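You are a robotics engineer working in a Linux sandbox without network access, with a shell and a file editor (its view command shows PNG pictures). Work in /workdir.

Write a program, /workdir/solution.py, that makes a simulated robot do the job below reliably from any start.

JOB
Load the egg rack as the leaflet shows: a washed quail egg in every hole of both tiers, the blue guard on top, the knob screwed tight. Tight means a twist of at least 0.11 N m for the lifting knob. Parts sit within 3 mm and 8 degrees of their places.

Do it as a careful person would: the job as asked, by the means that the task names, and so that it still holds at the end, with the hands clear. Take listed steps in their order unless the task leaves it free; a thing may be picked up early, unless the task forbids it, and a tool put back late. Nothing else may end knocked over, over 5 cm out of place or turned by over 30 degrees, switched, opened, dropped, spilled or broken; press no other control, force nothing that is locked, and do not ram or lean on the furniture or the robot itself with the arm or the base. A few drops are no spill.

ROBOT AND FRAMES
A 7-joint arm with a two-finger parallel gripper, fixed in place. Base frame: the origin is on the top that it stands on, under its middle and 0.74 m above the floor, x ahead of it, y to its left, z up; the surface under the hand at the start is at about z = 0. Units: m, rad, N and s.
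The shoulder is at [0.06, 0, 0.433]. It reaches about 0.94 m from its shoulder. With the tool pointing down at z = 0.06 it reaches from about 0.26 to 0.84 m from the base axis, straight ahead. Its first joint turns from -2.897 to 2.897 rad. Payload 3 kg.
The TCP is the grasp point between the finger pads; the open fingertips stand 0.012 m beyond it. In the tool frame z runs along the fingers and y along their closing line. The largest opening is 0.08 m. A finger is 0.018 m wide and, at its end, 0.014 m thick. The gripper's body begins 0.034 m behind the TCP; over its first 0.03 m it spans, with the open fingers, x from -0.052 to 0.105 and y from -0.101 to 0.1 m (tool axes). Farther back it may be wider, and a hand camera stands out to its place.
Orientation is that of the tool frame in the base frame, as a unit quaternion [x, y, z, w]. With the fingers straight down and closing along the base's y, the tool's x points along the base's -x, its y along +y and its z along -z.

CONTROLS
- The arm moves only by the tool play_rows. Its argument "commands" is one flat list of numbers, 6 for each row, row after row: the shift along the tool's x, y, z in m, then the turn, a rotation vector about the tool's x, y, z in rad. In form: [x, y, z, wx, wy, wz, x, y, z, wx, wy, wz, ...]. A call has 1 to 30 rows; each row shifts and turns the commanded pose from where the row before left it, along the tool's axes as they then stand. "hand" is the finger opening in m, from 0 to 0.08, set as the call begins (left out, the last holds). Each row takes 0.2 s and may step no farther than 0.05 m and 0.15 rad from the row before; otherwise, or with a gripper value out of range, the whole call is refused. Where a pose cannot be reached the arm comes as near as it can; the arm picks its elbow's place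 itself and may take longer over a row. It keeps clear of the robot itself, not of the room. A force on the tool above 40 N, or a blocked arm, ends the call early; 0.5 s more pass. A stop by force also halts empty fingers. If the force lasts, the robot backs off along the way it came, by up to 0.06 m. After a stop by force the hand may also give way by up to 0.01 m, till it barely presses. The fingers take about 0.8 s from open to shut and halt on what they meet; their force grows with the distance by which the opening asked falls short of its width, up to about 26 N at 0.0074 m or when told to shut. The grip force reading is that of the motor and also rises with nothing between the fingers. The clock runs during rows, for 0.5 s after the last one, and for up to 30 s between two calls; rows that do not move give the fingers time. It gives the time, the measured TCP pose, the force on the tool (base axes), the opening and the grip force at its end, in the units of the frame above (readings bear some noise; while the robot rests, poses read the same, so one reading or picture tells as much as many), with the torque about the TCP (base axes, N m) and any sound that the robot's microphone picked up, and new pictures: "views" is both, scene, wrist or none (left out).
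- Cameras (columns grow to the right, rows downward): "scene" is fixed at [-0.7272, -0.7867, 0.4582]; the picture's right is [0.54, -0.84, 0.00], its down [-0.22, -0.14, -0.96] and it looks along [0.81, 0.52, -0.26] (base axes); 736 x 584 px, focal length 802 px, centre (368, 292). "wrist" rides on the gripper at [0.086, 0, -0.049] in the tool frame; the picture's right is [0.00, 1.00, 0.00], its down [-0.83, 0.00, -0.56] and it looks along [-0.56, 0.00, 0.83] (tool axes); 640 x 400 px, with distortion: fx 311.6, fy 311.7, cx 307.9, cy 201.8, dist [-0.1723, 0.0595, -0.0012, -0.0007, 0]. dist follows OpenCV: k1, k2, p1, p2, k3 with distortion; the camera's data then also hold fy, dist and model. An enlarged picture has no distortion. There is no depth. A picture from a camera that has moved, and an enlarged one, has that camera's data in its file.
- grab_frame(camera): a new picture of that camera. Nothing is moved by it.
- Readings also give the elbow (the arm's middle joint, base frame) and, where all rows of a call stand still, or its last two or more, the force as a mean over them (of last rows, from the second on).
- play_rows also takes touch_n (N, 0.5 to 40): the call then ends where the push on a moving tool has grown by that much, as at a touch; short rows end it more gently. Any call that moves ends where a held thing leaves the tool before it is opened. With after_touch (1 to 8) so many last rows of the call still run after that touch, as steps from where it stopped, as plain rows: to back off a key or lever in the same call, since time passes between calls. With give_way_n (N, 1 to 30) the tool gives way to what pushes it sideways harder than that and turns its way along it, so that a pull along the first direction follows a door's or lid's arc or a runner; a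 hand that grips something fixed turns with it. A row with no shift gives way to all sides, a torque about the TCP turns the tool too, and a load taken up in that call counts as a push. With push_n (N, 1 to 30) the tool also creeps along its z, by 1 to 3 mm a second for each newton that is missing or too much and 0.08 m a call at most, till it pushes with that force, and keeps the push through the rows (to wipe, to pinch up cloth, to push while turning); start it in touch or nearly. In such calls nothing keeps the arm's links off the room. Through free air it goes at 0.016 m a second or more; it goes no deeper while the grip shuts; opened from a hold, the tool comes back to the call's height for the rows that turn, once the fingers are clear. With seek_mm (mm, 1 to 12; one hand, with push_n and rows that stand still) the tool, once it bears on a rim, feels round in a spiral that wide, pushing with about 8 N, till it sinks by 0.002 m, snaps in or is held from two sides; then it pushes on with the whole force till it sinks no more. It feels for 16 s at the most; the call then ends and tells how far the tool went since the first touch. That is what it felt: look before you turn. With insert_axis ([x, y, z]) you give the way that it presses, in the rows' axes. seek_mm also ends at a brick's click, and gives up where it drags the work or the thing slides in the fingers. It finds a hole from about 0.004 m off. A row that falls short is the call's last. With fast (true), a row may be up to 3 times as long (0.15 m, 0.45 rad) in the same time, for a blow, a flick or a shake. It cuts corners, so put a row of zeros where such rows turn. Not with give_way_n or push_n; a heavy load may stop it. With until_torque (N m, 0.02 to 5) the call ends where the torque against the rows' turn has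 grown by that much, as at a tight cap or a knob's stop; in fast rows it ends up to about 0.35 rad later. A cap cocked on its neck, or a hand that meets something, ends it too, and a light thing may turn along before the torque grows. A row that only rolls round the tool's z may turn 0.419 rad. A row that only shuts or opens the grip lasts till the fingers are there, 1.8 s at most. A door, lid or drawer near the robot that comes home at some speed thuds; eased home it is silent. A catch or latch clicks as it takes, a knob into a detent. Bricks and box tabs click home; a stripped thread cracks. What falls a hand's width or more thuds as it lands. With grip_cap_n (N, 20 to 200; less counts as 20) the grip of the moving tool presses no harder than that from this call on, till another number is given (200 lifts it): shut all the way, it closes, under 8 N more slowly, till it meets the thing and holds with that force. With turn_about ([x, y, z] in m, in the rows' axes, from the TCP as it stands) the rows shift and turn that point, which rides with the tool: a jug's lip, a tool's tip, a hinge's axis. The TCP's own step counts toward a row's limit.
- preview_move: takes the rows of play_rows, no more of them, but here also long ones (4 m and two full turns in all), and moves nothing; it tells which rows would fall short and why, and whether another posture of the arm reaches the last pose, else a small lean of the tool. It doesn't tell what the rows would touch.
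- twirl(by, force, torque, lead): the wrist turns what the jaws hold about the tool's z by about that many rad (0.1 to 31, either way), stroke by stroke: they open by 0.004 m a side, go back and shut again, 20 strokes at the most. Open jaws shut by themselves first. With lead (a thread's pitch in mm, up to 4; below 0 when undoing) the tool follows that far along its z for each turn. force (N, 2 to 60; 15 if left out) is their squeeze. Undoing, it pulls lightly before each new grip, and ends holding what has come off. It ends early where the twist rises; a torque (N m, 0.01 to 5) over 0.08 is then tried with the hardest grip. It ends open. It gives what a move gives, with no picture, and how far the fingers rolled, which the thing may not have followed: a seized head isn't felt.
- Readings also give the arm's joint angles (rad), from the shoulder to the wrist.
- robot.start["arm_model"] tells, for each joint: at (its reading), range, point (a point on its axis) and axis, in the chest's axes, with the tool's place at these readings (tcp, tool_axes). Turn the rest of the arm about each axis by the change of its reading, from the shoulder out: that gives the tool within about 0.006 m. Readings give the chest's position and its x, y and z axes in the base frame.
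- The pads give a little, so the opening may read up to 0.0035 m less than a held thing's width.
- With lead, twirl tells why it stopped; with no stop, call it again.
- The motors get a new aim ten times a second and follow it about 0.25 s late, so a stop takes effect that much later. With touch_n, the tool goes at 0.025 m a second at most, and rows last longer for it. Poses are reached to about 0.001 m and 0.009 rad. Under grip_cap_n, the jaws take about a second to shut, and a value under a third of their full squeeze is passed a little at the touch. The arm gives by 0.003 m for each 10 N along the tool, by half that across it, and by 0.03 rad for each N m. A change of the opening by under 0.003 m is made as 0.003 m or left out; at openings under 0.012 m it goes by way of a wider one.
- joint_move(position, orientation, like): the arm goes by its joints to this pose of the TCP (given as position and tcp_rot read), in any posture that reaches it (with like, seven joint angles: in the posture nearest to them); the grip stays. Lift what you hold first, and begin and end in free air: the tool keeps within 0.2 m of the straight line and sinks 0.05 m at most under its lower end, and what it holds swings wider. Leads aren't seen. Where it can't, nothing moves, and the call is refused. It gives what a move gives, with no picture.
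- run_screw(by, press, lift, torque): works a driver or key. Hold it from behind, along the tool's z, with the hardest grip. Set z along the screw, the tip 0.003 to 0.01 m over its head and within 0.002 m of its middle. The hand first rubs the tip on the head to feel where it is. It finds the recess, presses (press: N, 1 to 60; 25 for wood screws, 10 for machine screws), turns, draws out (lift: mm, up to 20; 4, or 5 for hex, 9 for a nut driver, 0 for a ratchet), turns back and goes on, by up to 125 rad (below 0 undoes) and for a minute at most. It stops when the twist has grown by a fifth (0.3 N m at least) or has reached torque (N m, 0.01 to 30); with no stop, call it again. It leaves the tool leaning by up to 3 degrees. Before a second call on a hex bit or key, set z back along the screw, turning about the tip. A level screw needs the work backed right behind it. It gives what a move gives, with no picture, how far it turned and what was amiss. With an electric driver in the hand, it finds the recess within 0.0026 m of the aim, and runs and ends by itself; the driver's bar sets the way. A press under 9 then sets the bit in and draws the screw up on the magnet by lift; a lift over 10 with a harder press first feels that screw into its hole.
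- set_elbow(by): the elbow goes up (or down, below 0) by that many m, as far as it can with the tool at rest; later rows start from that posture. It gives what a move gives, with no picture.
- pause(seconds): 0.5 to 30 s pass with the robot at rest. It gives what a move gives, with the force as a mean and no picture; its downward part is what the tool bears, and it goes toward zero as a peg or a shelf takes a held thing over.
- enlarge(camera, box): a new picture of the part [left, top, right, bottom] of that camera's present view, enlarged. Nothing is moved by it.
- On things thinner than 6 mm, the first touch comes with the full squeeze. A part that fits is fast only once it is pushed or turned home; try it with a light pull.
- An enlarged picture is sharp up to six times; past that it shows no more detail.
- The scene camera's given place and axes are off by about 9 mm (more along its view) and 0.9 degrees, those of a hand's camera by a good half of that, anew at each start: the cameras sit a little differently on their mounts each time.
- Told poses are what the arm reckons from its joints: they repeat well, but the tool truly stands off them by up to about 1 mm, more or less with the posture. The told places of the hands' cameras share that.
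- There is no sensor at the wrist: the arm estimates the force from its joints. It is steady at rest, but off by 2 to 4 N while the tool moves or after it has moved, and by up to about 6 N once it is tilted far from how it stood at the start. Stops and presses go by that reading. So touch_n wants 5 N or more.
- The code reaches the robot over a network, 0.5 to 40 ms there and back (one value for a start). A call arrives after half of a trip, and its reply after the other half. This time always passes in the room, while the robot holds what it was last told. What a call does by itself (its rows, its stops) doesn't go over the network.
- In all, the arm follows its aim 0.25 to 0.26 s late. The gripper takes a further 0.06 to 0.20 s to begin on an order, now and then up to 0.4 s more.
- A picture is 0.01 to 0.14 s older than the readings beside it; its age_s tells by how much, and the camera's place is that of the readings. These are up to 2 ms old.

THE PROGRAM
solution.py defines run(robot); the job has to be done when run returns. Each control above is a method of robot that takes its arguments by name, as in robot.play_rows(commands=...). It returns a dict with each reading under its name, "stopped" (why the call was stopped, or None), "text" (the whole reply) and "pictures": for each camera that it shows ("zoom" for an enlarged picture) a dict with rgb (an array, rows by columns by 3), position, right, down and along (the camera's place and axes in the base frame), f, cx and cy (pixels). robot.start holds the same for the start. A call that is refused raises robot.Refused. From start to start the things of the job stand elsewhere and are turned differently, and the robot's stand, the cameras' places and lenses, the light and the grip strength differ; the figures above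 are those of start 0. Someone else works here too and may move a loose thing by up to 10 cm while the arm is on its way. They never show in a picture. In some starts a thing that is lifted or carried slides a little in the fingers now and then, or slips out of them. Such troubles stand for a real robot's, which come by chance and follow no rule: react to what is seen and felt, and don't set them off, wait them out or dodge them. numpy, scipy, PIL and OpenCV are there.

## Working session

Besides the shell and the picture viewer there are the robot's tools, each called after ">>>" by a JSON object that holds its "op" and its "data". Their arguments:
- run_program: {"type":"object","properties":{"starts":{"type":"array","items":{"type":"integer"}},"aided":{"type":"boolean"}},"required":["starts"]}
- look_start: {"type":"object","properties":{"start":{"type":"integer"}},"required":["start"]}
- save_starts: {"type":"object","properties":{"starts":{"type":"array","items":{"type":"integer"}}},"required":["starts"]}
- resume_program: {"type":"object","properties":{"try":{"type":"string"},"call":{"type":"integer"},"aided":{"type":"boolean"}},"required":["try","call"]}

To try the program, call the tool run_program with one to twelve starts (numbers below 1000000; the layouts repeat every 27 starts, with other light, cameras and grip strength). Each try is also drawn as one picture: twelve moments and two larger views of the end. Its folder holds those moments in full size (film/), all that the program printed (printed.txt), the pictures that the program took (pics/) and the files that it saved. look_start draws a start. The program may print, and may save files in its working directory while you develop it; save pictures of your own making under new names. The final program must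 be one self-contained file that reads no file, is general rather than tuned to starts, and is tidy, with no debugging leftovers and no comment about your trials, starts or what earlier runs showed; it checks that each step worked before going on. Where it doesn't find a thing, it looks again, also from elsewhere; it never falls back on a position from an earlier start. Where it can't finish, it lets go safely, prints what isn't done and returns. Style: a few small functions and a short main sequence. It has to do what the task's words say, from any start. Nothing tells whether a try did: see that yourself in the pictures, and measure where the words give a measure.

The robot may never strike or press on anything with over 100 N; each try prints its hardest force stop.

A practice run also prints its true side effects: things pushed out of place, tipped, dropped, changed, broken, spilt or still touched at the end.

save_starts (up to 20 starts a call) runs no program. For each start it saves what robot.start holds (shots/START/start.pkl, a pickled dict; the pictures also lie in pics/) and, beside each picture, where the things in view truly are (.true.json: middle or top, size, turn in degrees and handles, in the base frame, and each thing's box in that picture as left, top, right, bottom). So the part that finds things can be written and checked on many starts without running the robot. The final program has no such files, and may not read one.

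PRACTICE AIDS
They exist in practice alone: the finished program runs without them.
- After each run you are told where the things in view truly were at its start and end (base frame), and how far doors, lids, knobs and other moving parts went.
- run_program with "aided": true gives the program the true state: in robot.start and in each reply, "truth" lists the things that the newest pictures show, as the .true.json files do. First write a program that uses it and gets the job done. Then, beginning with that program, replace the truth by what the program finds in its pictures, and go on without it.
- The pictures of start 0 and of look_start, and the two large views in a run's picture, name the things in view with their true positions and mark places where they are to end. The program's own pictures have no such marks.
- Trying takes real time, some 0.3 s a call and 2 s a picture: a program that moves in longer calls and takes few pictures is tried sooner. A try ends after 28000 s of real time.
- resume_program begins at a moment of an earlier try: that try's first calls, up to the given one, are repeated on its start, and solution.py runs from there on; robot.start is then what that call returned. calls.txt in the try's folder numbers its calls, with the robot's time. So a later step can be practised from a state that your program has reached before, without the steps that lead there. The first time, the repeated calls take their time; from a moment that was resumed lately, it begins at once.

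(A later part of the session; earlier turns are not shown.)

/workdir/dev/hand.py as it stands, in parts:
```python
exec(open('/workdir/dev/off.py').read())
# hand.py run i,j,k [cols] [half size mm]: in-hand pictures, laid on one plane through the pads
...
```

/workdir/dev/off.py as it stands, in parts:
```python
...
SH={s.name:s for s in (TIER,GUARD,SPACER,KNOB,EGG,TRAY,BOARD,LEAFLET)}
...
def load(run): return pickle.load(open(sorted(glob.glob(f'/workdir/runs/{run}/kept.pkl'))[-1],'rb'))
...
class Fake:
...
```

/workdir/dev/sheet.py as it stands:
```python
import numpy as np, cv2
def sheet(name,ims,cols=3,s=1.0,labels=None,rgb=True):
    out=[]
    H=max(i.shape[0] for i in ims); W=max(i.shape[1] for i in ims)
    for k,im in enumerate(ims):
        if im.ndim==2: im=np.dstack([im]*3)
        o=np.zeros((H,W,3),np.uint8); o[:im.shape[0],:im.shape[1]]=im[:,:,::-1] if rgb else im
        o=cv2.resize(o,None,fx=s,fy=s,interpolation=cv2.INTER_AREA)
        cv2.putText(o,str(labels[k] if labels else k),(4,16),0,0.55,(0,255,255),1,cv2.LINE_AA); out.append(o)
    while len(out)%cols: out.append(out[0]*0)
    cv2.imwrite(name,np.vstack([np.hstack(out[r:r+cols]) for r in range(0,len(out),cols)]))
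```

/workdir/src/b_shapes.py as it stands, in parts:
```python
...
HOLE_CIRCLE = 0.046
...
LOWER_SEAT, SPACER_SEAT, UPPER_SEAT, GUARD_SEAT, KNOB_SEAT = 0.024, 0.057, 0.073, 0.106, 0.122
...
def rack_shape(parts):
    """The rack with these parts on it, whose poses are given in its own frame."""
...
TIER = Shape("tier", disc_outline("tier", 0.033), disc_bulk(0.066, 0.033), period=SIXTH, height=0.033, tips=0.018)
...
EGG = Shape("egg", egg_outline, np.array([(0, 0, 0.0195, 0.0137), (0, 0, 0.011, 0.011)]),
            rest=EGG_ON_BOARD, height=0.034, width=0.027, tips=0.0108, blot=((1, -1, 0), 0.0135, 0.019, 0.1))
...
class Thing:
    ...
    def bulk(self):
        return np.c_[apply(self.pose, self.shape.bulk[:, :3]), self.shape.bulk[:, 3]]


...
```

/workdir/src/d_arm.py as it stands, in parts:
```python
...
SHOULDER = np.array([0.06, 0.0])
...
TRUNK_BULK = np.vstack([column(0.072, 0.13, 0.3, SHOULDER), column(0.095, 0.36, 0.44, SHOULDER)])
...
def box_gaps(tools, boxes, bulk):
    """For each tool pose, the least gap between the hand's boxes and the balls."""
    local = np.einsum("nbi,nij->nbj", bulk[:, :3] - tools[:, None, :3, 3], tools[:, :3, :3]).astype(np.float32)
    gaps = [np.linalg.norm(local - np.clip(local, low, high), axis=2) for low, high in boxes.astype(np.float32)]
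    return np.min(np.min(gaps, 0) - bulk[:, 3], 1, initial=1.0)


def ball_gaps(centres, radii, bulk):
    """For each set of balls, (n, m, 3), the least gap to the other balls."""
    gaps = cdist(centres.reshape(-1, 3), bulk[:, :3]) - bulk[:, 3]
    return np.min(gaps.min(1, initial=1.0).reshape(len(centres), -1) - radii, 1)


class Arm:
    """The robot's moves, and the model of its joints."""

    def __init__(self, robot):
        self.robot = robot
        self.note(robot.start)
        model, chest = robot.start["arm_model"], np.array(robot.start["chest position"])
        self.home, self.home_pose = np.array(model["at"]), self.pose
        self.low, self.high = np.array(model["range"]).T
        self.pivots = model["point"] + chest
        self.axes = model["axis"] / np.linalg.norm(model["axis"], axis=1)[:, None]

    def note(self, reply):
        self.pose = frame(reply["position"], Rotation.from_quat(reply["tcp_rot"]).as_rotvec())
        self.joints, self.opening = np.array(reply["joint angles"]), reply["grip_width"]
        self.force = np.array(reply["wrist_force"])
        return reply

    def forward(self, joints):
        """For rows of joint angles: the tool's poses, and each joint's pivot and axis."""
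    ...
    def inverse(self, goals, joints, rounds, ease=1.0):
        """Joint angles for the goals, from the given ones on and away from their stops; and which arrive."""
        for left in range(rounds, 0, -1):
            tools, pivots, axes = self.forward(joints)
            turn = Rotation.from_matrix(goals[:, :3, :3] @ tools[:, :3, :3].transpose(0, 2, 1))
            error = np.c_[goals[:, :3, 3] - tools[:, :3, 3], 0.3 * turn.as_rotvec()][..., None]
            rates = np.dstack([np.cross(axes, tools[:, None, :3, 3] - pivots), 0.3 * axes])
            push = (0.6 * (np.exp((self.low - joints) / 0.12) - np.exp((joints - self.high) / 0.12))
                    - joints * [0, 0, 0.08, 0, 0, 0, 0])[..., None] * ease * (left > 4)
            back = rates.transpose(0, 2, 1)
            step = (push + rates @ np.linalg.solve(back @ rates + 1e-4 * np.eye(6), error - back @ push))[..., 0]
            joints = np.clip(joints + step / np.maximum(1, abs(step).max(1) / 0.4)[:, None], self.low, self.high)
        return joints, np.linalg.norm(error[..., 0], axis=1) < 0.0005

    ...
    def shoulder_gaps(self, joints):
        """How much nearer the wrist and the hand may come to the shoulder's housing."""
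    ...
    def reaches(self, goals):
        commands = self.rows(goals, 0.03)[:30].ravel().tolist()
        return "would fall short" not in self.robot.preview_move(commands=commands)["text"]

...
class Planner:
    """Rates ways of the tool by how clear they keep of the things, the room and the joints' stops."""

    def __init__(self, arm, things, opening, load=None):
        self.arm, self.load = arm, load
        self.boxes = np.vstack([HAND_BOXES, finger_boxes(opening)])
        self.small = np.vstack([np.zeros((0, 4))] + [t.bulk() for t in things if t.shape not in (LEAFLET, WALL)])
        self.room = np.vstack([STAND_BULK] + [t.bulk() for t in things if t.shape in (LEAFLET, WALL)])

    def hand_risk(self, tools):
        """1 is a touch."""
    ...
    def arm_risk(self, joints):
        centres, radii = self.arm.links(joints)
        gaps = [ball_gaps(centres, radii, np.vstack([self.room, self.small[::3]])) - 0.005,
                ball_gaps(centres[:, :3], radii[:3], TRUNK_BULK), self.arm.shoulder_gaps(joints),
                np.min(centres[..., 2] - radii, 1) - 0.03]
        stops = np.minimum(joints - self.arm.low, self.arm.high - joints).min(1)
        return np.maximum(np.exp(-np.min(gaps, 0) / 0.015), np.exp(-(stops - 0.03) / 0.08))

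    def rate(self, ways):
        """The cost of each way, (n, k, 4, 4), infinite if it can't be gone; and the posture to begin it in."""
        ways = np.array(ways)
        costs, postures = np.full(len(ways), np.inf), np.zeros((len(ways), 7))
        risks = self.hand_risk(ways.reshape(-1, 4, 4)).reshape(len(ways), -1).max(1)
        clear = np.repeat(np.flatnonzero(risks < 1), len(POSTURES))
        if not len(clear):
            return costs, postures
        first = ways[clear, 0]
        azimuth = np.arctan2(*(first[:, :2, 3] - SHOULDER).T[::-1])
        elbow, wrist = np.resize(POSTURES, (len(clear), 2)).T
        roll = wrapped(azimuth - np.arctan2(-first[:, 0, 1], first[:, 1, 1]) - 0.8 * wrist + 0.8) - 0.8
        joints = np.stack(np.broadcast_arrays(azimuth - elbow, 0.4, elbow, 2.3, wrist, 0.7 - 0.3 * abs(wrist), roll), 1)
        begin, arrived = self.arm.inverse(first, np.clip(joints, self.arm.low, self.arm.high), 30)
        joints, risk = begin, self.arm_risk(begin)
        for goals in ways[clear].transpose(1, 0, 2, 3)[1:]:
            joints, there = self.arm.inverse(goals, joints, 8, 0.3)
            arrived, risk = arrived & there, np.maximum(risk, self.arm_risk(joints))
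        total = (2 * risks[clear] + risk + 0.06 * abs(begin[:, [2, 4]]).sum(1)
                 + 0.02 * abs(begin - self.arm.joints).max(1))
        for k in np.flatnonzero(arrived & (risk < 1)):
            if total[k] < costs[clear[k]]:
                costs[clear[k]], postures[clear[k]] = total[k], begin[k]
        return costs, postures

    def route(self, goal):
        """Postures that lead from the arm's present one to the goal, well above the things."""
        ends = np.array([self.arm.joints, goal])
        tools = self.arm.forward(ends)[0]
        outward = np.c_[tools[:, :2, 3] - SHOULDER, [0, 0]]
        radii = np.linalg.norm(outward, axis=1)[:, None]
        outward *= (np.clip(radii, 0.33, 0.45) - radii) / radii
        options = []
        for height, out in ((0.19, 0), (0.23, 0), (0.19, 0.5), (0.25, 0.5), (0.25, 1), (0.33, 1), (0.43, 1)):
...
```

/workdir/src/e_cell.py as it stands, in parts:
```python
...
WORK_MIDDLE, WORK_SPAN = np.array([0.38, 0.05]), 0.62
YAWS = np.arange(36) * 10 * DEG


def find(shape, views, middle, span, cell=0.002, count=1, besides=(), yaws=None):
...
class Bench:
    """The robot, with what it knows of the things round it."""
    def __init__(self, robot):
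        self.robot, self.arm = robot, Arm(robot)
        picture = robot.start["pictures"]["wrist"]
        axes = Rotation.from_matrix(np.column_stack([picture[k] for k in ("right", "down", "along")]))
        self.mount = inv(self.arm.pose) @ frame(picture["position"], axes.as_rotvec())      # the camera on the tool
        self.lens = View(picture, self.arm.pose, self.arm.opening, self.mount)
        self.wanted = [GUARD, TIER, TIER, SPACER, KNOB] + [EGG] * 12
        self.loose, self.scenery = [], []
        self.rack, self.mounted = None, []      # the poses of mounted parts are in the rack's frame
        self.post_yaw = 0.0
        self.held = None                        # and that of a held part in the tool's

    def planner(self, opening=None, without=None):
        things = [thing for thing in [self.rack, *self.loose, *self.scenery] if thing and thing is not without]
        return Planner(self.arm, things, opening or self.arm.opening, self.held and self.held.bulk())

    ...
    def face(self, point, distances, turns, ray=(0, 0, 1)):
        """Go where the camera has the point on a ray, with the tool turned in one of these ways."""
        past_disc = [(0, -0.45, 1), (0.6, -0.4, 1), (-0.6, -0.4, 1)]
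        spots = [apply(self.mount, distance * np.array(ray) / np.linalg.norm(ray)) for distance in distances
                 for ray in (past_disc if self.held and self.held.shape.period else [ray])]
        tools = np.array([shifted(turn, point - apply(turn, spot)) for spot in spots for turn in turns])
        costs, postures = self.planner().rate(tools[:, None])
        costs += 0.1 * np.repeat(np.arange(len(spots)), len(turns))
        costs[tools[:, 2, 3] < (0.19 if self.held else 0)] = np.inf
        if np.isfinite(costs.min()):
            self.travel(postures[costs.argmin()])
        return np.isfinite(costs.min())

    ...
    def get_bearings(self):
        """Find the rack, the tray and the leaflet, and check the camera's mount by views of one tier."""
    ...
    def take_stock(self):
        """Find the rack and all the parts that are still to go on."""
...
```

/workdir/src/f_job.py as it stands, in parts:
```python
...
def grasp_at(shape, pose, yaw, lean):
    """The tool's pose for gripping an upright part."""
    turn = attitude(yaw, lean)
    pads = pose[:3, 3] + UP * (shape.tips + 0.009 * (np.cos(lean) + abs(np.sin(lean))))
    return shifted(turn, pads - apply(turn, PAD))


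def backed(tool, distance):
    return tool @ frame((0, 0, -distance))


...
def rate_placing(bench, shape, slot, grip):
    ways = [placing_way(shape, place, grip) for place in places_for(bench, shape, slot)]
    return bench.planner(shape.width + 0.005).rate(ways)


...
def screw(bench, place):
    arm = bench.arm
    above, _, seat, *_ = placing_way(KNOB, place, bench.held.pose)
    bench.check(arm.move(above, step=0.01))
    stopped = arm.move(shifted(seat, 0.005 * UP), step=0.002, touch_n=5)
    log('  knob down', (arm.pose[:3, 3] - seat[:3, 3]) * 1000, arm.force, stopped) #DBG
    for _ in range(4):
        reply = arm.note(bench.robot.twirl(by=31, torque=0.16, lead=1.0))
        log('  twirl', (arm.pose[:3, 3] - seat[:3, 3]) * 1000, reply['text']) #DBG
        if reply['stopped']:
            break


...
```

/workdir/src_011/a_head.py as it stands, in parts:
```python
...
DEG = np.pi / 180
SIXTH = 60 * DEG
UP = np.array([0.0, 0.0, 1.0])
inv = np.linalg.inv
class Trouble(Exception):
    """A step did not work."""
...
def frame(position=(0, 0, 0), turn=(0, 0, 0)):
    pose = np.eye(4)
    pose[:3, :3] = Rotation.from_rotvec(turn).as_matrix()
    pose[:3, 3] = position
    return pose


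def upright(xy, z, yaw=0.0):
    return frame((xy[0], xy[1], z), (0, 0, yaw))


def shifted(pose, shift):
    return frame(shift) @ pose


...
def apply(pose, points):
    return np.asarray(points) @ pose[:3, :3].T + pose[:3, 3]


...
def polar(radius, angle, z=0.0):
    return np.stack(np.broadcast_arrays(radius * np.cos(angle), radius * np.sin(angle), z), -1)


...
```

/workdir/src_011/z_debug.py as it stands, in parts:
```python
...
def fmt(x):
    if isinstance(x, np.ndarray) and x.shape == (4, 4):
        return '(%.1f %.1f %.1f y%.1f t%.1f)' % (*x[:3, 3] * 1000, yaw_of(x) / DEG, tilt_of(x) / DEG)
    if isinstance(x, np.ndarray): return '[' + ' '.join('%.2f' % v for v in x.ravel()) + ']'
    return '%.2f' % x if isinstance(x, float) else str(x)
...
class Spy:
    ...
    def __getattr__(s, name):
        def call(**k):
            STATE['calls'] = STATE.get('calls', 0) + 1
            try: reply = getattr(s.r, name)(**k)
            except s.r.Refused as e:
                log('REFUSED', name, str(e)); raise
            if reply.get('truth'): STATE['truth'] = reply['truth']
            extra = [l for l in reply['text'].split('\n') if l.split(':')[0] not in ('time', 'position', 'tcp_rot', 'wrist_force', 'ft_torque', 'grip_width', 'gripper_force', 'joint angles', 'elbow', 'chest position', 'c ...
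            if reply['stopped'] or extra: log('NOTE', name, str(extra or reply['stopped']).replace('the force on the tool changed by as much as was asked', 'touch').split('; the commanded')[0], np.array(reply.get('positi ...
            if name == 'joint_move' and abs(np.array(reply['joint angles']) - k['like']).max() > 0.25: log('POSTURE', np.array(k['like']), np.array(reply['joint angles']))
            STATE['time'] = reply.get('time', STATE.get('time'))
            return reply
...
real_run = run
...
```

```bash
cd /workdir && python3 - <<'E'
s=open('/workdir/src/e_cell.py').read()
s=s.replace('''        past_disc = [(0, -0.45, 1), (0.6, -0.4, 1), (-0.6, -0.4, 1)]
        spots = [apply(self.mount, distance * np.array(ray) / np.linalg.norm(ray)) for distance in distances
                 for ray in (past_disc if self.held and self.held.shape.period else [ray])]
''','''        rays = RAYS_PAST_DISC if self.held and self.held.shape.period else np.array([ray])
        spots = [apply(self.mount, distance * ray / np.linalg.norm(ray)) for distance in distances for ray in rays]
''').replace('''YAWS = np.arange(36) * 10 * DEG
''','''YAWS = np.arange(36) * 10 * DEG
RAYS_PAST_DISC = np.array([(0, -0.45, 1), (0.6, -0.4, 1), (-0.6, -0.4, 1)])     # in the camera's axes
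''')
open('/workdir/src/e_cell.py','w').write(s)
import json,glob
for n in range(27):
    names={}
    for c in ('scene','wrist'):
        for t in json.load(open(f'/workdir/shots/{n}/pics/000_{c}.true.json'))['things']:
            names[(t['name'],tuple(t.get('centre',t.get('top'))[:2]))]=t
    print(n,sum('quail' in k[0] for k in names),' '.join('%s(%d,%d,%s)'%(k[0].split()[-1],k[1][0]*1000,k[1][1]*1000,int(t.get('yaw',0))) for k,t in names.items() if 'quail' not in k[0]))
E
grep -h "scenery" runs/01[12]*/log.txt runs/00[89]*/log.txt runs/005*/log.txt | awk 'NR%6==4||NR%6==5||NR%6==0' | cut -c5-60 | paste - - - | sort | uniq | head -20
```

```text
0 12 foot(339,-101,-126) tier(151,-176,-137) tier(34,-286,-137) spacer(188,-359,49)
1 12 foot(350,132,-82) tier(221,-54,-89) tier(223,-214,-89) spacer(407,-135,-89)
2 12 foot(329,126,177) tier(245,-43,-90) tier(245,-203,-90) spacer(412,-160,-165)
3 12 foot(463,278,-88) tier(641,237,2) tier(801,243,2) spacer(733,377,102)
4 12 foot(348,-81,-145) tier(150,-176,-137) tier(34,-286,-137) spacer(150,-338,-134)
5 12 foot(338,-142,-146) tier(141,-216,-141) tier(17,-317,-141) spacer(126,-406,-138)
6 12 foot(382,89,91) tier(253,-92,-89) tier(255,-252,-89) spacer(375,-193,-1)
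7 12 foot(347,120,-80) tier(254,-70,-92) tier(248,-230,-92) spacer(411,-281,116)
8 12 foot(327,-157,135) tier(131,-214,-141) tier(7,-315,-141) spacer(116,-414,19)
9 12 foot(376,-63,-135) tier(213,-148,-138) tier(94,-255,-138) spacer(233,-306,-82)
10 12 foot(385,130,22) tier(228,-74,-94) tier(217,-234,-94) spacer(404,-219,19)
11 12 foot(339,-141,-33) tier(134,-200,-141) tier(10,-301,-141) spacer(125,-352,159)
12 12 foot(275,331,-91) tier(238,121,-85) tier(252,-38,-85) spacer(350,-71,101)
13 12 foot(518,83,-146) tier(319,8,-132) tier(212,-111,-132) spacer(359,-204,-20)
14 12 foot(370,111,-7) tier(225,-78,-92) tier(221,-238,-92) spacer(336,-192,-43)
15 12 foot(316,-140,-122) tier(130,-205,-135) tier(18,-319,-135) spacer(99,-486,-26)
16 12 foot(299,-135,-64) tier(110,-220,-130) tier(6,-342,-130) spacer(99,-398,-3)
17 12 foot(371,75,-72) tier(244,-125,-92) tier(239,-285,-92) spacer(380,-251,-92)
18 12 foot(391,221,-108) tier(255,33,-94) tier(243,-126,-94) spacer(342,-104,-87)
19 12 foot(332,316,-79) tier(254,141,-91) tier(251,-19,-91) spacer(354,-2,103)
20 12 foot(312,129,-99) tier(227,-80,-85) tier(241,-239,-85) spacer(393,-169,-86)
21 12 foot(327,331,162) tier(256,127,-90) tier(256,-33,-90) spacer(413,-12,109)
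22 12 foot(351,77,-65) tier(256,-115,-90) tier(256,-275,-90) spacer(357,-339,-9)
23 12 foot(457,-75,24) tier(568,-251,-47) tier(677,-369,-47) spacer(764,-220,69)
24 12 foot(302,219,96) tier(246,30,-87) tier(255,-130,-87) spacer(371,-148,180)
25 12 foot(360,131,104) tier(231,-66,-90) tier(231,-226,-90) spacer(351,-289,140)
26 12 foot(389,128,-77) tier(253,-57,-88) tier(257,-217,-88) spacer(378,-162,1)
scenery tray (120.1 -315.6 0.0 y-50.7 t0.0) 0.85 pic 0,1	scenery egg board (437.6 57.1 0.0 y-44.9 t0.0) 0.99 pic 	scenery leaflet (391.1 -323.6 0.0 y-46.3 t0.0) 0.61 pic 
scenery tray (135.5 -276.1 0.0 y-46.8 t0.0) 0.89 pic 0,1	scenery egg board (471.9 92.4 0.0 y-45.0 t0.0) 0.94 pic 	scenery leaflet (389.1 -352.2 0.0 y-31.6 t0.0) 0.57 pic 
scenery tray (135.9 -276.3 0.0 y-46.9 t0.0) 0.88 pic 0,1	scenery egg board (472.3 92.6 0.0 y-45.1 t0.0) 0.94 pic 	scenery leaflet (389.6 -353.0 0.0 y-31.8 t0.0) 0.63 pic 
scenery tray (283.8 -133.1 0.0 y1.0 t0.0) 0.84 pic 0,1,2	scenery egg board (268.3 348.1 0.0 y-0.2 t0.0) 0.92 pic 	scenery leaflet (520.5 160.5 0.0 y-4.3 t0.0) 0.63 pic 0,
scenery tray (296.4 -154.5 0.0 y5.2 t0.0) 0.87 pic 0,1,2	scenery egg board (269.2 347.9 0.0 y-0.2 t0.0) 0.95 pic 	scenery leaflet (525.1 112.2 0.0 y4.8 t0.0) 0.59 pic 0,1
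scenery tray (296.8 -154.1 0.0 y5.4 t0.0) 0.81 pic 0,1,2	scenery egg board (269.0 348.8 0.0 y-0.2 t0.0) 0.94 pic 	scenery leaflet (525.0 112.2 0.0 y4.9 t0.0) 0.62 pic 0,1
scenery tray (309.6 -123.0 0.0 y-0.0 t0.0) 0.85 pic 0,1,	scenery egg board (270.0 350.0 0.0 y-0.1 t0.0) 0.95 pic 	scenery leaflet (523.8 123.1 0.0 y2.3 t0.0) 0.59 pic 0,1
scenery tray (309.7 -122.7 0.0 y-0.1 t0.0) 0.83 pic 0,1,	scenery egg board (266.0 349.9 0.0 y0.1 t0.0) 0.66 pic 0	scenery leaflet (523.6 122.9 0.0 y2.4 t0.0) 0.59 pic 0,1
scenery tray (311.1 -50.0 0.0 y-4.4 t0.0) 0.80 pic 0,1,2	scenery egg board (267.0 457.4 0.0 y0.5 t0.0) 0.93 pic 0	scenery leaflet (518.2 157.7 0.0 y-4.3 t0.0) 0.65 pic 0,
scenery tray (315.4 -152.9 0.0 y-2.6 t0.0) 0.68 pic 0,1,	scenery egg board (270.3 349.4 0.0 y-0.5 t0.0) 0.92 pic 	scenery leaflet (494.9 140.0 0.0 y-0.0 t0.0) 0.54 pic 0,
scenery tray (318.1 -171.0 0.0 y1.0 t0.0) 0.77 pic 0,1,2	scenery egg board (268.1 298.7 0.0 y0.1 t0.0) 0.91 pic 0	scenery leaflet (521.8 119.8 0.0 y10.0 t0.0) 0.52 pic 0,
scenery tray (707.0 305.6 0.0 y92.5 t0.0) 0.50 pic 0,1,2	scenery egg board (233.2 269.8 0.0 y95.1 t0.0) 0.58 pic 	scenery leaflet (484.6 499.9 0.0 y92.9 t0.0) 0.51 pic 0,
scenery tray (718.5 304.6 0.0 y92.0 t0.0) 0.86 pic 0,1,2	scenery egg board (243.1 269.8 0.0 y90.2 t0.0) 0.94 pic 	scenery leaflet (499.7 500.2 0.0 y98.3 t0.0) 0.66 pic 0,grep: runs/005*/log.txt: No such file or directory
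```

```bash
cd /workdir && cat > dev/mock.py <<'E'
# mock.py RUN... : control flow and planning on a kinematic robot, vision stubbed by the run's logged stock
exec(open('/workdir/dev/off.py').read())
import re,os
VERB=os.environ.get('V')
def log(*a):
    s=' '.join(map(fmt,a))
    if VERB or a[0] in('TROUBLE','!') : print('   ',s)
    if a[0]=='grasp' and len(a)>4: OUT.append('%s%.1f/%d'%(a[1][0],a[2],round(a[8])))
def keep(*a): pass
class Mock:
    class Refused(Exception): pass
    def __init__(s,run):
        s.start=load(run)['start']; s.m=Arm(Fake(s.start)); s.q=s.m.joints; s.w=0.08; s.held=None; s.calls=0; s.things=[]; seen={}
        for l in open(f'/workdir/runs/{run}/log.txt'):
            g=re.match(r' *(\d+) +(scenery|stock|search) ([a-z ]+?) (?:[\d.]+ )?\((\S+) (\S+) (\S+) y(\S+)',l)
            if not g: continue
            p=upright((float(g[4])/1e3,float(g[5])/1e3),float(g[6])/1e3,float(g[7])*DEG)
            if g[2]=='scenery' or g[3]=='rack' and 'rack' not in seen: seen[g[3]]=p
            if g[2]=='stock' and len(s.things)<17: s.things.append([g[3],p])
        s.things+=[[k,v] for k,v in seen.items()]
    def tool(s): return s.m.forward(s.q[None])[0][0]
    def reply(s,stopped=None,text=''):
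        s.calls+=1; T=s.tool(); pic=s.start['pictures']['wrist']
        if s.held: s.held[0][1]=T@s.held[1]
        return {'position':T[:3,3],'tcp_rot':Rotation.from_matrix(T[:3,:3]).as_quat(),'joint angles':s.q,'grip_width':s.w,'wrist_force':[0,0,0],'ft_torque':[0,0,0],'stopped':stopped,'text':text,'pictures':{'wrist':pic,'zoom':pic}}
    def follow(s,commands):
        T,q,ok=s.tool(),s.q,True
        for r in np.reshape(commands,(-1,6)):
            T=T@frame(r[:3],r[3:]); j,a=s.m.inverse(T[None],q[None],7,0.2); q=j[0]; ok=ok and a[0]
        return q,ok
    def play_rows(s,commands,hand=None,**k):
        if hand==0:
            near=[t for t in s.things if t[0] in('egg','tier','guard','spacer','knob') and np.linalg.norm(apply(t[1],SH[t[0]].height*.7*UP)-s.tool()[:3,3])<0.02]
            s.w=SH[near[0][0]].width-0.001 if near else 0
            if near: s.held=(near[0],inv(s.tool())@near[0][1])
        elif hand is not None: s.w=hand; s.held=None
        s.q,ok=s.follow(commands)
        if not ok: log('!','row falls short')
        return s.reply()
    def preview_move(s,commands): return s.reply(text='' if s.follow(commands)[1] else 'would fall short')
    def joint_move(s,position,orientation,like): s.q=np.array(like); return s.reply()
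    def pause(s,**k): return s.reply()
    enlarge=grab_frame=pause
    def twirl(s,**k):
        s.q=s.m.inverse(upright(s.tool()[:2,3],0.142,0)[None]@frame(-s.tool()[:3,3])@s.tool(),s.q[None],8,0)[0][0]; s.w=0.042; s.reply(); s.held=None
        return s.reply(stopped='tight',text='the twist reached')
def search(shape,views,middle,span,cell,count=1,yaws=None,taken=()):
    out=[p.copy() for n,p in R.things if n==shape.name and abs(p[:2,3]-middle[:2]).max()<=span and abs(p[2,3]-shape.rest)<0.006 and all(np.linalg.norm(p[:2,3]-xy)>r for xy,r in taken)]
    return sorted(out,key=lambda p:np.linalg.norm(p[:2,3]-middle[:2]))[:count]
def fit(shape,pose,views,ways=None,windows=None): return pose,1.0
def scan(shape,poses,views,blur): return poses[len(poses)//2]
def mount_error_from(*a): return np.eye(4)
if os.path.exists('/workdir/dev/mock_extra.py'): exec(open('/workdir/dev/mock_extra.py').read())
for r in sys.argv[1:]:
    R=Mock(r); OUT=[]; t0=time.time()
    try: real_run(R)
    except Exception: print(traceback.format_exc()[-500:])
    print(r,'calls',R.calls,'%.0fs'%(time.time()-t0),' '.join(OUT),flush=True)
E
export OMP_NUM_THREADS=1; (python3 dev/mock.py 011_start0 011_start1 011_start2 011_start5 > /tmp/m1 2>&1 &  python3 dev/mock.py 011_start6 011_start7 009_start3 010_start20 > /tmp/m2 2>&1; wait); cat /tmp/m1 /tmp/m2
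```

```text
    TROUBLE there is no clear way for the arm
011_start0 calls 562 26s t1.8/45 e2.1/30 e2.7/20 e2.4/20 e2.2/20 e2.1/20 e2.4/20 s2.5/45 s2.5/45 t1.3/45 e1.5/10 e1.6/10 e1.8/10 e2.0/20 e1.5/10 e1.8/10 g1.1/0 k1.0/0
    TROUBLE the knob is out of reach
    ! row falls short
    TROUBLE the knob is out of reach
    ! row falls short
    TROUBLE the knob is out of reach
    ! row falls short
    TROUBLE the knob is out of reach
    ! row falls short
Traceback (most recent call last):
  File "/workdir/dev/mock.py", line 56, in <module>
    try: real_run(R)
         ~~~~~~~~^^^
  File "/workdir/src/f_job.py", line 211, in run
    put_on(bench, KNOB, KNOB_SEAT * UP, (0, 40))
    ~~~~~~^^^^^^^^^^^^^^^^^^^^^^^^^^^^^^^^^^^^^^
  File "/workdir/src/f_job.py", line 189, in put_on
    raise Trouble("the " + shape.name + " is not on")
Trouble: the knob is not on

011_start1 calls 595 30s t1.7/45 e2.1/30 e2.3/30 e2.5/20 e2.3/20 e2.1/30 e2.6/20 s4.9/0 t1.2/45 e1.6/10 e1.5/10 e2.1/10 e2.1/10 e2.1/10 e2.3/10 g1.3/0 k0.6/0 k0.6/0 k0.6/0 k0.6/0
011_start2 calls 547 28s t1.8/45 e2.2/30 e2.3/30 e3.2/20 e2.4/20 e2.3/30 e2.6/20 s3.9/45 t1.0/45 e1.6/10 e1.8/10 e2.6/10 e2.0/10 e2.6/10 e2.8/30 g1.3/0 k1.1/0
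011_start5 calls 545 25s t1.7/45 e2.1/30 e2.3/20 e2.2/20 e2.2/20 e2.1/20 e2.5/20 s2.5/45 t0.9/45 e1.5/10 e1.6/10 e1.9/10 e1.8/10 e1.5/10 e2.3/10 g1.2/0 k0.6/0
011_start6 calls 540 27s t1.7/45 e2.1/30 e2.3/30 e2.5/20 e2.1/30 e2.1/30 e2.7/20 s2.4/45 t0.9/45 e1.5/10 e2.0/30 e2.2/10 e2.1/10 e2.0/10 e1.8/10 g0.9/0 k0.5/0
~~~~~~~^^^^^^^^^^^^^^^^^^^^^^^^^^^^^^^^^^^^^^^^^^^^^^^^^^^^^^^^^^^^
  File "/workdir/src/e_cell.py", line 73, in face
    self.travel(postures[costs.argmin()])
    ~~~~~~~~~~~^^^^^^^^^^^^^^^^^^^^^^^^^^
  File "/workdir/src/e_cell.py", line 36, in travel
    for joints in self.planner().route(posture):
                  ~~~~~~~~~~~~~~~~~~~~^^^^^^^^^
  File "/workdir/src/d_arm.py", line 224, in route
    raise Trouble("there is no clear way for the arm")
Trouble: there is no clear way for the arm

011_start7 calls 543 27s t1.7/45 e2.1/30 e2.2/30 e2.4/20 e2.3/30 e2.2/30 e2.5/20 s3.8/0 t1.0/45 e1.5/10 e1.6/10 e1.8/10 e1.9/10 e1.9/10 e1.7/10 g1.3/0 k0.6/0
009_start3 calls 548 26s t1.8/45 e2.1/30 e2.3/20 e2.3/20 e2.2/30 e2.3/30 e2.7/20 s2.4/45 t1.0/45 e1.8/10 e1.7/10 e1.9/10 e1.6/10 e1.9/30 e3.6/30 g0.7/0 k1.8/40 k0.1/0
Traceback (most recent call last):
  File "/workdir/dev/mock.py", line 55, in <module>
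    R=Mock(r); OUT=[]; t0=time.time()
  File "/workdir/dev/mock.py", line 13, in __init__
    s.start=load(run)['start']; s.m=Arm(Fake(s.start)); s.q=s.m.joints; s.w=0.08; s.held=None; s.calls=0; s.things=[]; seen={}
            ~~~~^^^^^
  File "<string>", line 15, in load
IndexError: list index out of range
```

```bash
cd /workdir && cat > dev/mock_extra.py <<'E'
_route=Planner.route
def route(self,goal):
    try: return _route(self,goal)
    except Trouble:
        print('from',self.arm.joints,fmt(self.arm.pose),'to',goal,fmt(self.arm.forward(goal[None])[0][0]))
        pickle.dump((self.arm.joints,goal,self.boxes,self.small,self.room,self.load),open('/tmp/route_%d.pkl'%R.calls,'wb'))
        J=np.linspace(self.arm.joints,goal,12); print(' hand',self.hand_risk(self.arm.forward(J)[0]),'\n arm',self.arm_risk(J),'\n sh',self.arm.shoulder_gaps(J))
        raise
Planner.route=route
E
export OMP_NUM_THREADS=1; (python3 dev/mock.py 011_start0 011_start6 2>&1 | grep -A4 '^from' > /tmp/m1 &  V=1 python3 dev/mock.py 011_start1 2>&1 | grep -A6 "grasp knob" | head -12 > /tmp/m2; wait); cat /tmp/m1 /tmp/m2
```

```text
from [-0.31  0.44  0.    2.59  0.16  0.46  0.06] (390.7 -103.7 85.9 y150.0 t20.0) to [-2.79  1.04  0.61  2.76 -0.75 -0.27  1.84] (134.5 -338.4 84.4 y-20.0 t45.0)
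 hand [0.   0.64 0.12 0.02 2.3  2.3  2.34 2.3  1.01 0.04 0.01 0.01] 
 arm [0.1  0.18 0.06 0.08 0.17 0.29 0.38 0.37 0.26 0.13 0.05 0.59] 
 sh [0.2  0.19 0.18 0.17 0.16 0.14 0.13 0.11 0.1  0.09 0.08 0.06]
    TROUBLE there is no clear way for the arm
    grasp knob 0.61 0.44 (322.4 -178.5 10.0 y0.0 t0.0) yaw 200.00 lean 0.00 [-0.26 0.33 -0.08 2.80 1.10 0.03 1.36]
    sight knob (322.4 -178.5 10.0 y0.0 t0.0) match 1.00 moved 0.00
    TROUBLE the knob is out of reach
    ! row falls short
    stock knob (322.4 -178.5 10.0 y0.0 t0.0)
    grasp knob 0.62 0.44 (322.4 -178.5 10.0 y0.0 t0.0) yaw 200.00 lean 0.00 [-0.26 0.33 -0.08 2.80 1.10 0.03 1.36]
    sight knob (322.4 -178.5 10.0 y0.0 t0.0) match 1.00 moved 0.00
    TROUBLE the knob is out of reach
    ! row falls short
    stock knob (322.4 -178.5 10.0 y0.0 t0.0)
    grasp knob 0.62 0.44 (322.4 -178.5 10.0 y0.0 t0.0) yaw 200.00 lean 0.00 [-0.26 0.33 -0.08 2.80 1.10 0.03 1.36]
    sight knob (322.4 -178.5 10.0 y0.0 t0.0) match 1.00 moved 0.00
```

```bash
cd /workdir && ls /tmp/route_*; cat > /tmp/t.py <<'E'
exec(open('/workdir/dev/off.py').read())
arm=Arm(Fake(load('011_start0')['start']))
for f in glob.glob('/tmp/route_*.pkl'):
    a,goal,boxes,small,room,ld=pickle.load(open(f,'rb'))
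    P=Planner(arm,[],0.03); P.boxes,P.small,P.room,P.load=boxes,small,room,ld
    ends=np.array([a,goal]); tools=arm.forward(ends)[0]
    outward = np.c_[tools[:, :2, 3] - SHOULDER, [0, 0]]
    radii = np.linalg.norm(outward, axis=1)[:, None]
    outward *= (np.clip(radii, 0.33, 0.45) - radii) / radii
    for height, out in ((0.19, 0), (0.25, 1), (0.33, 1), (0.43, 1)):
        raised = np.array([shifted(tool, max(0, height - tool[2, 3]) * UP + out * shift) for tool, shift in zip(tools, outward)])
        v,ok=arm.inverse(raised, ends, 10, 0.3); print(height,v,ok)
        ps=[a,*v,goal]
        for x,y in zip(ps,ps[1:]):
            J=np.linspace(x,y,10); T=arm.forward(J)[0]; print('  h',P.hand_risk(T),'a',P.arm_risk(J).max().round(2),'g',box_gaps(T,P.boxes,P.small).min().round(3))
for q in ([-0.26,0.33,-0.08,2.80,1.10,0.03,1.36],[0.48,0.03,0,2.34,0,0.77,0.48],[1.05,0.16,-0.33,2.84,2.59,0.03,0.77],[-0.48,0.48,0.01,2.52,0.04,0.93,0.01],[-2.79,1.04,0.61,2.76,-0.75,-0.27,1.84],[0,0.3,0,2.8,0,0,0],[0,0.3,0,2.8,1.57,0.0,0],[0,0.3,0,2.8,1.57,0.4,0],[0,1.2,0,0.9,0,1,0]):
    T,p,ax=arm.forward(np.array([q])); r=np.dstack([np.cross(ax,T[:,None,:3,3]-p),0.3*ax])[0]; print(q,np.linalg.svd(r)[1][-1].round(3))
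E
python3 /tmp/t.py
```

```text
/tmp/route_269.pkl
0.19 [[-0.29  0.1  -0.04  2.66  0.11  0.73  0.11]
 [-2.86  0.85  1.05  3.04 -0.76  0.04  1.86]] [ True False]
  h [0. 0. 0. 0. 0. 0. 0. 0. 0. 0.] a 0.1 g 0.023
  h [0.   0.   0.   0.   0.02 0.11 0.27 0.08 0.   0.  ] a 12.2 g 0.029
  h [0.   0.   0.   0.   0.   0.   0.   0.   0.   0.01] a 12.2 g 0.052
0.25 [[-0.29 -0.08 -0.04  2.65  0.08  0.91  0.13]
 [-2.86  0.94  1.38  3.04 -0.83  0.25  1.92]] [ True False]
  h [0. 0. 0. 0. 0. 0. 0. 0. 0. 0.] a 0.1 g 0.023
  h [0.   0.   0.   0.01 0.11 0.1  0.02 0.05 0.   0.  ] a 16.08 g 0.007
  h [0.   0.   0.   0.   0.   0.   0.   0.   0.   0.01] a 16.08 g 0.052
0.33 [[-0.28 -0.26 -0.06  2.59  0.06  1.15  0.16]
 [-2.86  1.37  1.74  3.04 -0.82  0.65  2.08]] [ True False]
  h [0. 0. 0. 0. 0. 0. 0. 0. 0. 0.] a 0.1 g 0.023
  h [0.   0.   0.   6.25 6.25 0.07 0.01 0.   0.   0.  ] a 8.1 g -0.005
  h [0.   0.   0.   0.   0.   0.   0.   0.   0.   0.01] a 8.1 g 0.052
0.43 [[-0.28 -0.4  -0.05  2.44  0.05  1.44  0.18]
 [-2.86  1.73  2.    3.04 -0.6   1.12  2.08]] [ True False]
  h [0. 0. 0. 0. 0. 0. 0. 0. 0. 0.] a 0.1 g 0.023
  h [0.   0.   0.   0.   0.2  0.02 0.02 0.01 0.01 0.01] a 1.45 g 0.005
  h [0.01 0.   0.   0.   0.   0.   0.   0.   0.   0.01] a 1.57 g 0.052
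[-0.26, 0.33, -0.08, 2.8, 1.1, 0.03, 1.36] 0.028
[0.48, 0.03, 0, 2.34, 0, 0.77, 0.48] 0.142
[1.05, 0.16, -0.33, 2.84, 2.59, 0.03, 0.77] 0.031
[-0.48, 0.48, 0.01, 2.52, 0.04, 0.93, 0.01] 0.16
[-2.79, 1.04, 0.61, 2.76, -0.75, -0.27, 1.84] 0.076
[0, 0.3, 0, 2.8, 0, 0, 0] 0.053
[0, 0.3, 0, 2.8, 1.57, 0.0, 0] 0.02
[0, 0.3, 0, 2.8, 1.57, 0.4, 0] 0.066
[0, 1.2, 0, 0.9, 0, 1, 0] 0.051
```

```bash
cd /workdir && rm dev/mock_extra.py && python3 - <<'E'
s=open('/workdir/src/d_arm.py').read()
i=s.index('    def route(self, goal):')
s=s[:i]+'''    def excess(self, first, last):
        """The risk on a straight line of the joints; up to 1 it is small, or no more than at its start."""
        joints = np.linspace(first, last, 4 + int(abs(last - first).max() * 14))
        tools = self.arm.forward(joints)[0]
        gaps = box_gaps(tools, self.boxes, self.small)
        if self.load is not None:
            centres = np.einsum("nij,bj->nbi", tools[:, :3, :3], self.load[:, :3]) + tools[:, None, :3, 3]
            gaps = np.min([gaps, centres[..., 2].min(1) - 0.03,
                           ball_gaps(centres, self.load[:, 3], np.vstack([self.small, self.room, TRUNK_BULK]))], 0)
        risks = np.max([self.hand_risk(tools), self.arm_risk(joints), np.exp(-(gaps - 0.012) / 0.02)], 0)
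        return risks.max() / max(0.7, 1.1 * risks[0])

    def exits(self, joints):
        """Postures above this one, the handiest first, each with the risk of getting there."""
        tool = self.arm.forward(joints[None])[0][0]
        outward = np.r_[tool[:2, 3] - SHOULDER, 0]
        outward *= np.sign(0.55 - np.linalg.norm(outward)) / np.linalg.norm(outward)
        shifts = [max(0, height - tool[2, 3]) * UP + out * outward for height, out in
                  ((0.19, 0), (0.23, 0.05), (0.28, 0.1), (0.2, 0.14), (0.35, 0.16), (0.45, 0.16), (0.14, 0), (0, 0))]
        goals = np.array([shifted(tool, shift) for shift in shifts])
        postures, arrived = self.arm.inverse(goals, np.tile(joints, (len(goals), 1)), 10, 0.3)
        postures[np.linalg.norm(shifts, axis=1) < 0.015] = joints
        return [(posture, self.excess(joints, posture)) for posture in postures[arrived]] or [(joints, 0.0)]

    def route(self, goal):
        """Postures that lead from the arm's present one to the goal, well above the things."""
        ups, downs = self.exits(self.arm.joints), self.exits(goal)
        least, vias = 1.6, None
        for i, j in sorted(np.ndindex(len(ups), len(downs)), key=sum):
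            (up, up_risk), (down, down_risk) = ups[i], downs[j]
            if least > 1 and max(up_risk, down_risk) < least:
                risk = max(up_risk, down_risk, *(self.excess(end, (up + down) / 2) for end in (up, down)))
                if risk < least:
                    least, vias = risk, [up, down]
        if vias is None:
            raise Trouble("there is no clear way for the arm")
        log('  route', least) if least > 1 else 0 #DBG
        return [via for via, end in zip(vias, (self.arm.joints, goal)) if np.any(via != end)] + [goal]

'''
s=s.replace('''    def __init__(self, arm, things, opening, load=None):
        self.arm, self.load = arm, load
''','''    def __init__(self, arm, things, opening, load, whim):
        self.arm, self.load, self.whim = arm, load, whim
''')
s=s.replace('''                 + 0.02 * abs(begin - self.arm.joints).max(1))''','''                 + 0.05 * abs(begin - self.arm.joints).max(1) + self.whim * np.random.random(len(ways))[clear])''')
s=s.replace('''            rates = np.dstack([np.cross(axes, tools[:, None, :3, 3] - pivots), 0.3 * axes])
''','''            rates = joint_rates(tools, pivots, axes)
''')
s=s.replace('''class Arm:
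''','''def joint_rates(tools, pivots, axes):
    """How each joint shifts and turns the tool."""
    return np.dstack([np.cross(axes, tools[:, None, :3, 3] - pivots), 0.3 * axes])


class Arm:
''')
s=s.replace('''        return np.maximum(np.exp(-np.min(gaps, 0) / 0.015), np.exp(-(stops - 0.03) / 0.08))
''','''        return np.maximum(np.exp(-np.min(gaps, 0) / 0.015), np.exp(-(stops - 0.03) / 0.08))

    def working_risk(self, joints):
        """As arm_risk, and the arm has to be able to move the tool every way."""
        agility = np.linalg.svd(joint_rates(*self.arm.forward(joints)), compute_uv=False)[:, -1]
        return np.maximum(self.arm_risk(joints), np.exp(-(agility - 0.02) / 0.025))
''')
s=s.replace("begin, self.arm_risk(begin)","begin, self.working_risk(begin)").replace("np.maximum(risk, self.arm_risk(joints))","np.maximum(risk, self.working_risk(joints))")
open('/workdir/src/d_arm.py','w').write(s)
s=open('/workdir/src/e_cell.py').read()
s=s.replace("self.held and self.held.bulk())","self.held and self.held.bulk(), self.whim)")
s=s.replace('''        self.post_yaw = 0.0
        self.held = None                        # and that of a held part in the tool's
''','''        self.held = None                        # and that of a held part in the tool's
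        self.post_yaw = 0.0
        self.whim = 0.0                         # chance in the choice of ways, so that a new attempt differs
''')
open('/workdir/src/e_cell.py','w').write(s)
s=open('/workdir/src/f_job.py').read()
s=s.replace('''    for _ in range(4):
        try:
''','''    for attempt in range(4):
        bench.whim = 0.4 * attempt
        try:
''')
open('/workdir/src/f_job.py','w').write(s)
s=open('/workdir/dev/mock.py').read()
s=s.replace("in('TROUBLE','!')","in('TROUBLE','!','  route')")
open('/workdir/dev/mock.py','w').write(s)
E
cat > dev/mockall.sh <<'E'
#!/bin/bash
export OMP_NUM_THREADS=1; cd /workdir
printf '%s\n' ${@:-$(cat dev/layouts.txt)} | xargs -P2 -n1 sh -c 'python3 dev/mock.py $0 2>&1 | tail -14 > /tmp/mock_$0.txt; cat /tmp/mock_$0.txt'
E
chmod +x dev/mockall.sh; echo 011_start0 011_start1 011_start2 011_start5 011_start6 011_start7 009_start3 009_start20 008_start18 > dev/layouts.txt; dev/mockall.sh
```

```text
011_start0 calls 548 30s t1.9/45 e2.2/30 e2.8/20 e2.8/20 e2.4/30 e2.1/30 e2.5/20 s2.6/45 t1.3/45 e1.6/10 e2.2/10 e2.5/10 e2.2/20 e1.5/10 e1.8/10 g1.2/0 k1.1/0
011_start1 calls 543 32s t1.8/45 e2.2/30 e2.4/30 e2.6/20 e2.5/30 e2.2/30 e2.6/20 s4.9/0 t1.2/45 e1.6/10 e1.7/0 e2.6/20 e2.5/20 e1.6/10 e2.3/10 g1.5/0 k0.8/0
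      route 1.32
      route 1.04
011_start5 calls 542 29s t1.8/45 e2.1/30 e2.4/20 e2.4/20 e2.3/20 e2.2/20 e2.5/20 s2.6/45 t1.0/45 e1.6/20 e2.2/20 e2.4/10 e1.9/10 e1.8/10 e2.5/10 g1.3/0 k0.7/0
011_start2 calls 549 32s t1.9/45 e2.2/20 e2.3/30 e3.3/20 e2.5/20 e2.5/30 e2.6/20 s4.0/45 t1.0/45 e1.7/10 e2.1/10 e3.1/10 e2.3/20 e2.8/20 e2.8/10 g1.4/0 k1.3/0
      route 1.16
011_start6 calls 533 32s t1.8/45 e2.2/30 e2.3/30 e2.5/20 e2.4/20 e2.3/30 e2.5/20 s2.5/45 t1.0/45 e1.6/20 e2.0/30 e2.4/20 e2.2/20 e2.0/10 e1.7/10 g1.1/0 k0.7/0
      route 1.05
011_start7 calls 551 31s t1.8/45 e2.1/30 e2.2/30 e2.6/20 e2.4/30 e2.2/30 e2.5/20 s3.8/0 t1.1/45 e1.6/10 e1.8/10 e2.4/10 e2.1/10 e2.1/20 e1.7/10 g1.4/0 k0.8/0
    TROUBLE there is no clear way to take the egg
    TROUBLE there is no clear way to take the egg
    TROUBLE there is no clear way to take the egg
 File "/workdir/src/f_job.py", line 207, in run
    fill_tier(bench, LOWER_SEAT)
    ~~~~~~~~~^^^^^^^^^^^^^^^^^^^
  File "/workdir/src/f_job.py", line 197, in fill_tier
    put_on(bench, EGG, polar(HOLE_CIRCLE, hole * SIXTH, level + EGG_IN_TIER), (0, 10, 20, 30, 45))
    ~~~~~~^^^^^^^^^^^^^^^^^^^^^^^^^^^^^^^^^^^^^^^^^^^^^^^^^^^^^^^^^^^^^^^^^^^^^^^^^^^^^^^^^^^^^^^^
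  File "/workdir/src/f_job.py", line 190, in put_on
    raise Trouble("the " + shape.name + " is not on")
Trouble: the egg is not on

009_start20 calls 210 11s t1.9/45 e2.2/30 e2.4/20
/workdir/dev/mock.py", line 56, in <module>
    try: real_run(R)
         ~~~~~~~~^^^
  File "/workdir/src/f_job.py", line 203, in run
    bench.get_bearings()
    ~~~~~~~~~~~~~~~~~~^^
  File "/workdir/src/e_cell.py", line 104, in get_bearings
    guard, = find(GUARD, views, WORK_MIDDLE, WORK_SPAN, 0.003)
             ~~~~^^^^^^^^^^^^^^^^^^^^^^^^^^^^^^^^^^^^^^^^^^^^^
  File "/workdir/src/e_cell.py", line 12, in find
    raise Trouble("can't find the " + shape.name)
Trouble: can't find the guard

008_start18 calls 16 0s 
009_start3 calls 546 30s t1.8/45 e2.2/30 e2.4/20 e2.6/20 e2.2/30 e2.4/30 e2.8/20 s2.5/45 t1.1/45 e1.9/10 e1.6/10 e1.8/10 e1.7/20 e1.9/30 e3.7/30 g0.7/0 k1.9/40 k0.2/0
```

```bash
cd /workdir && cat > /tmp/t.py <<'E'
src=open('/workdir/dev/mock.py').read().split('for r in sys.argv')[0]; exec(src)
R=Mock('009_start20'); OUT=[]; b=Bench(R); b.get_bearings(); b.take_stock()
b.loose=[t for t in b.loose if t.shape is not TIER]
az=np.arctan2(129,312-60)
HOV=0.135
def placing_way(shape, place, grip):
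    seat = place @ inv(grip)
    above = shifted(seat, (HOV - place[2, 3]) * UP)
    return [above, (above + seat) / 2, seat, backed(seat, 0.02), backed(seat, 0.045)]
for HOV in (0.135,0.08):
  for r in (0.283,0.26,0.23):
    for off in (0,30,60):
        b.rack.pose=upright(SHOULDER+polar(r,az)[:2],0,az+np.pi+off*DEG)
        b.mounted=[Thing(TIER,frame(LOWER_SEAT*UP))]+([Thing(EGG,frame(polar(HOLE_CIRCLE,-SIXTH,0.019)))] if off>=30 else []); b.rack.shape=rack_shape(b.mounted)
        out=[]
        for lean in (-30,-20,-10,0,10,20,30,45):
            c,p=rate_placing(b,EGG,polar(HOLE_CIRCLE,0,0.019),inv(grasp_at(EGG,np.eye(4),0,lean*DEG)))
            out.append('%d:%.1f'%(lean,c.min())+('(%.1f)'%p[c.argmin()][4] if np.isfinite(c.min()) else ''))
        print(HOV,r,off,' '.join(out))
E
python3 /tmp/t.py
```

```text
0.135 0.283 0 -30:1.8(-2.4) -20:2.9(-2.5) -10:inf 0:inf 10:inf 20:2.3(-2.1) 30:1.8(-2.4) 45:1.4(-2.5)
0.135 0.283 30 -30:1.0(-2.4) -20:1.5(-2.5) -10:inf 0:inf 10:inf 20:1.5(-2.3) 30:1.0(-2.4) 45:1.1(0.8)
0.135 0.283 60 -30:0.9(0.7) -20:1.4(0.7) -10:inf 0:inf 10:inf 20:1.3(0.7) 30:0.8(0.7) 45:0.8(1.1)
0.135 0.26 0 -30:inf -20:inf -10:inf 0:inf 10:inf 20:inf 30:inf 45:inf
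0.135 0.26 30 -30:1.5(-2.4) -20:2.1(-2.2) -10:inf 0:inf 10:inf 20:2.1(-2.4) 30:1.5(-2.4) 45:1.2(0.9)
0.135 0.26 60 -30:1.0(0.7) -20:1.5(-2.1) -10:inf 0:inf 10:inf 20:1.5(-2.6) 30:0.9(0.7) 45:0.9(0.9)
0.135 0.23 0 -30:inf -20:inf -10:inf 0:inf 10:inf 20:inf 30:inf 45:inf
0.135 0.23 30 -30:2.9(-2.6) -20:inf -10:inf 0:inf 10:inf 20:inf 30:2.9(-2.6) 45:1.4(0.7)
0.135 0.23 60 -30:1.6(0.7) -20:1.6(-2.5) -10:inf 0:inf 10:inf 20:1.5(-2.6) 30:1.5(0.7) 45:1.0(0.6)
0.08 0.283 0 -30:1.7(2.0) -20:2.8(2.3) -10:inf 0:inf 10:inf 20:1.7(-2.2) 30:1.7(2.0) 45:1.2(1.6)
0.08 0.283 30 -30:1.0(-2.2) -20:1.4(2.4) -10:inf 0:inf 10:inf 20:1.4(1.7) 30:0.9(1.5) 45:1.0(1.6)
0.08 0.283 60 -30:0.9(0.2) -20:1.3(1.7) -10:inf 0:inf 10:inf 20:1.3(1.0) 30:0.8(0.8) 45:0.8(1.2)
0.08 0.26 0 -30:inf -20:inf -10:inf 0:inf 10:inf 20:inf 30:inf 45:inf
0.08 0.26 30 -30:1.4(-2.1) -20:2.2(1.7) -10:inf 0:inf 10:inf 20:2.0(1.6) 30:1.4(1.5) 45:1.0(1.3)
0.08 0.26 60 -30:0.9(0.3) -20:1.4(1.8) -10:inf 0:inf 10:inf 20:1.3(1.1) 30:0.8(0.8) 45:0.8(1.2)
0.08 0.23 0 -30:inf -20:inf -10:inf 0:inf 10:inf 20:inf 30:inf 45:inf
0.08 0.23 30 -30:2.6(1.2) -20:inf -10:inf 0:inf 10:inf 20:inf 30:2.5(1.2) 45:1.3(0.8)
0.08 0.23 60 -30:1.0(0.9) -20:1.5(-2.4) -10:inf 0:inf 10:inf 20:1.4(1.2) 30:0.8(0.9) 45:0.9(1.0)
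```

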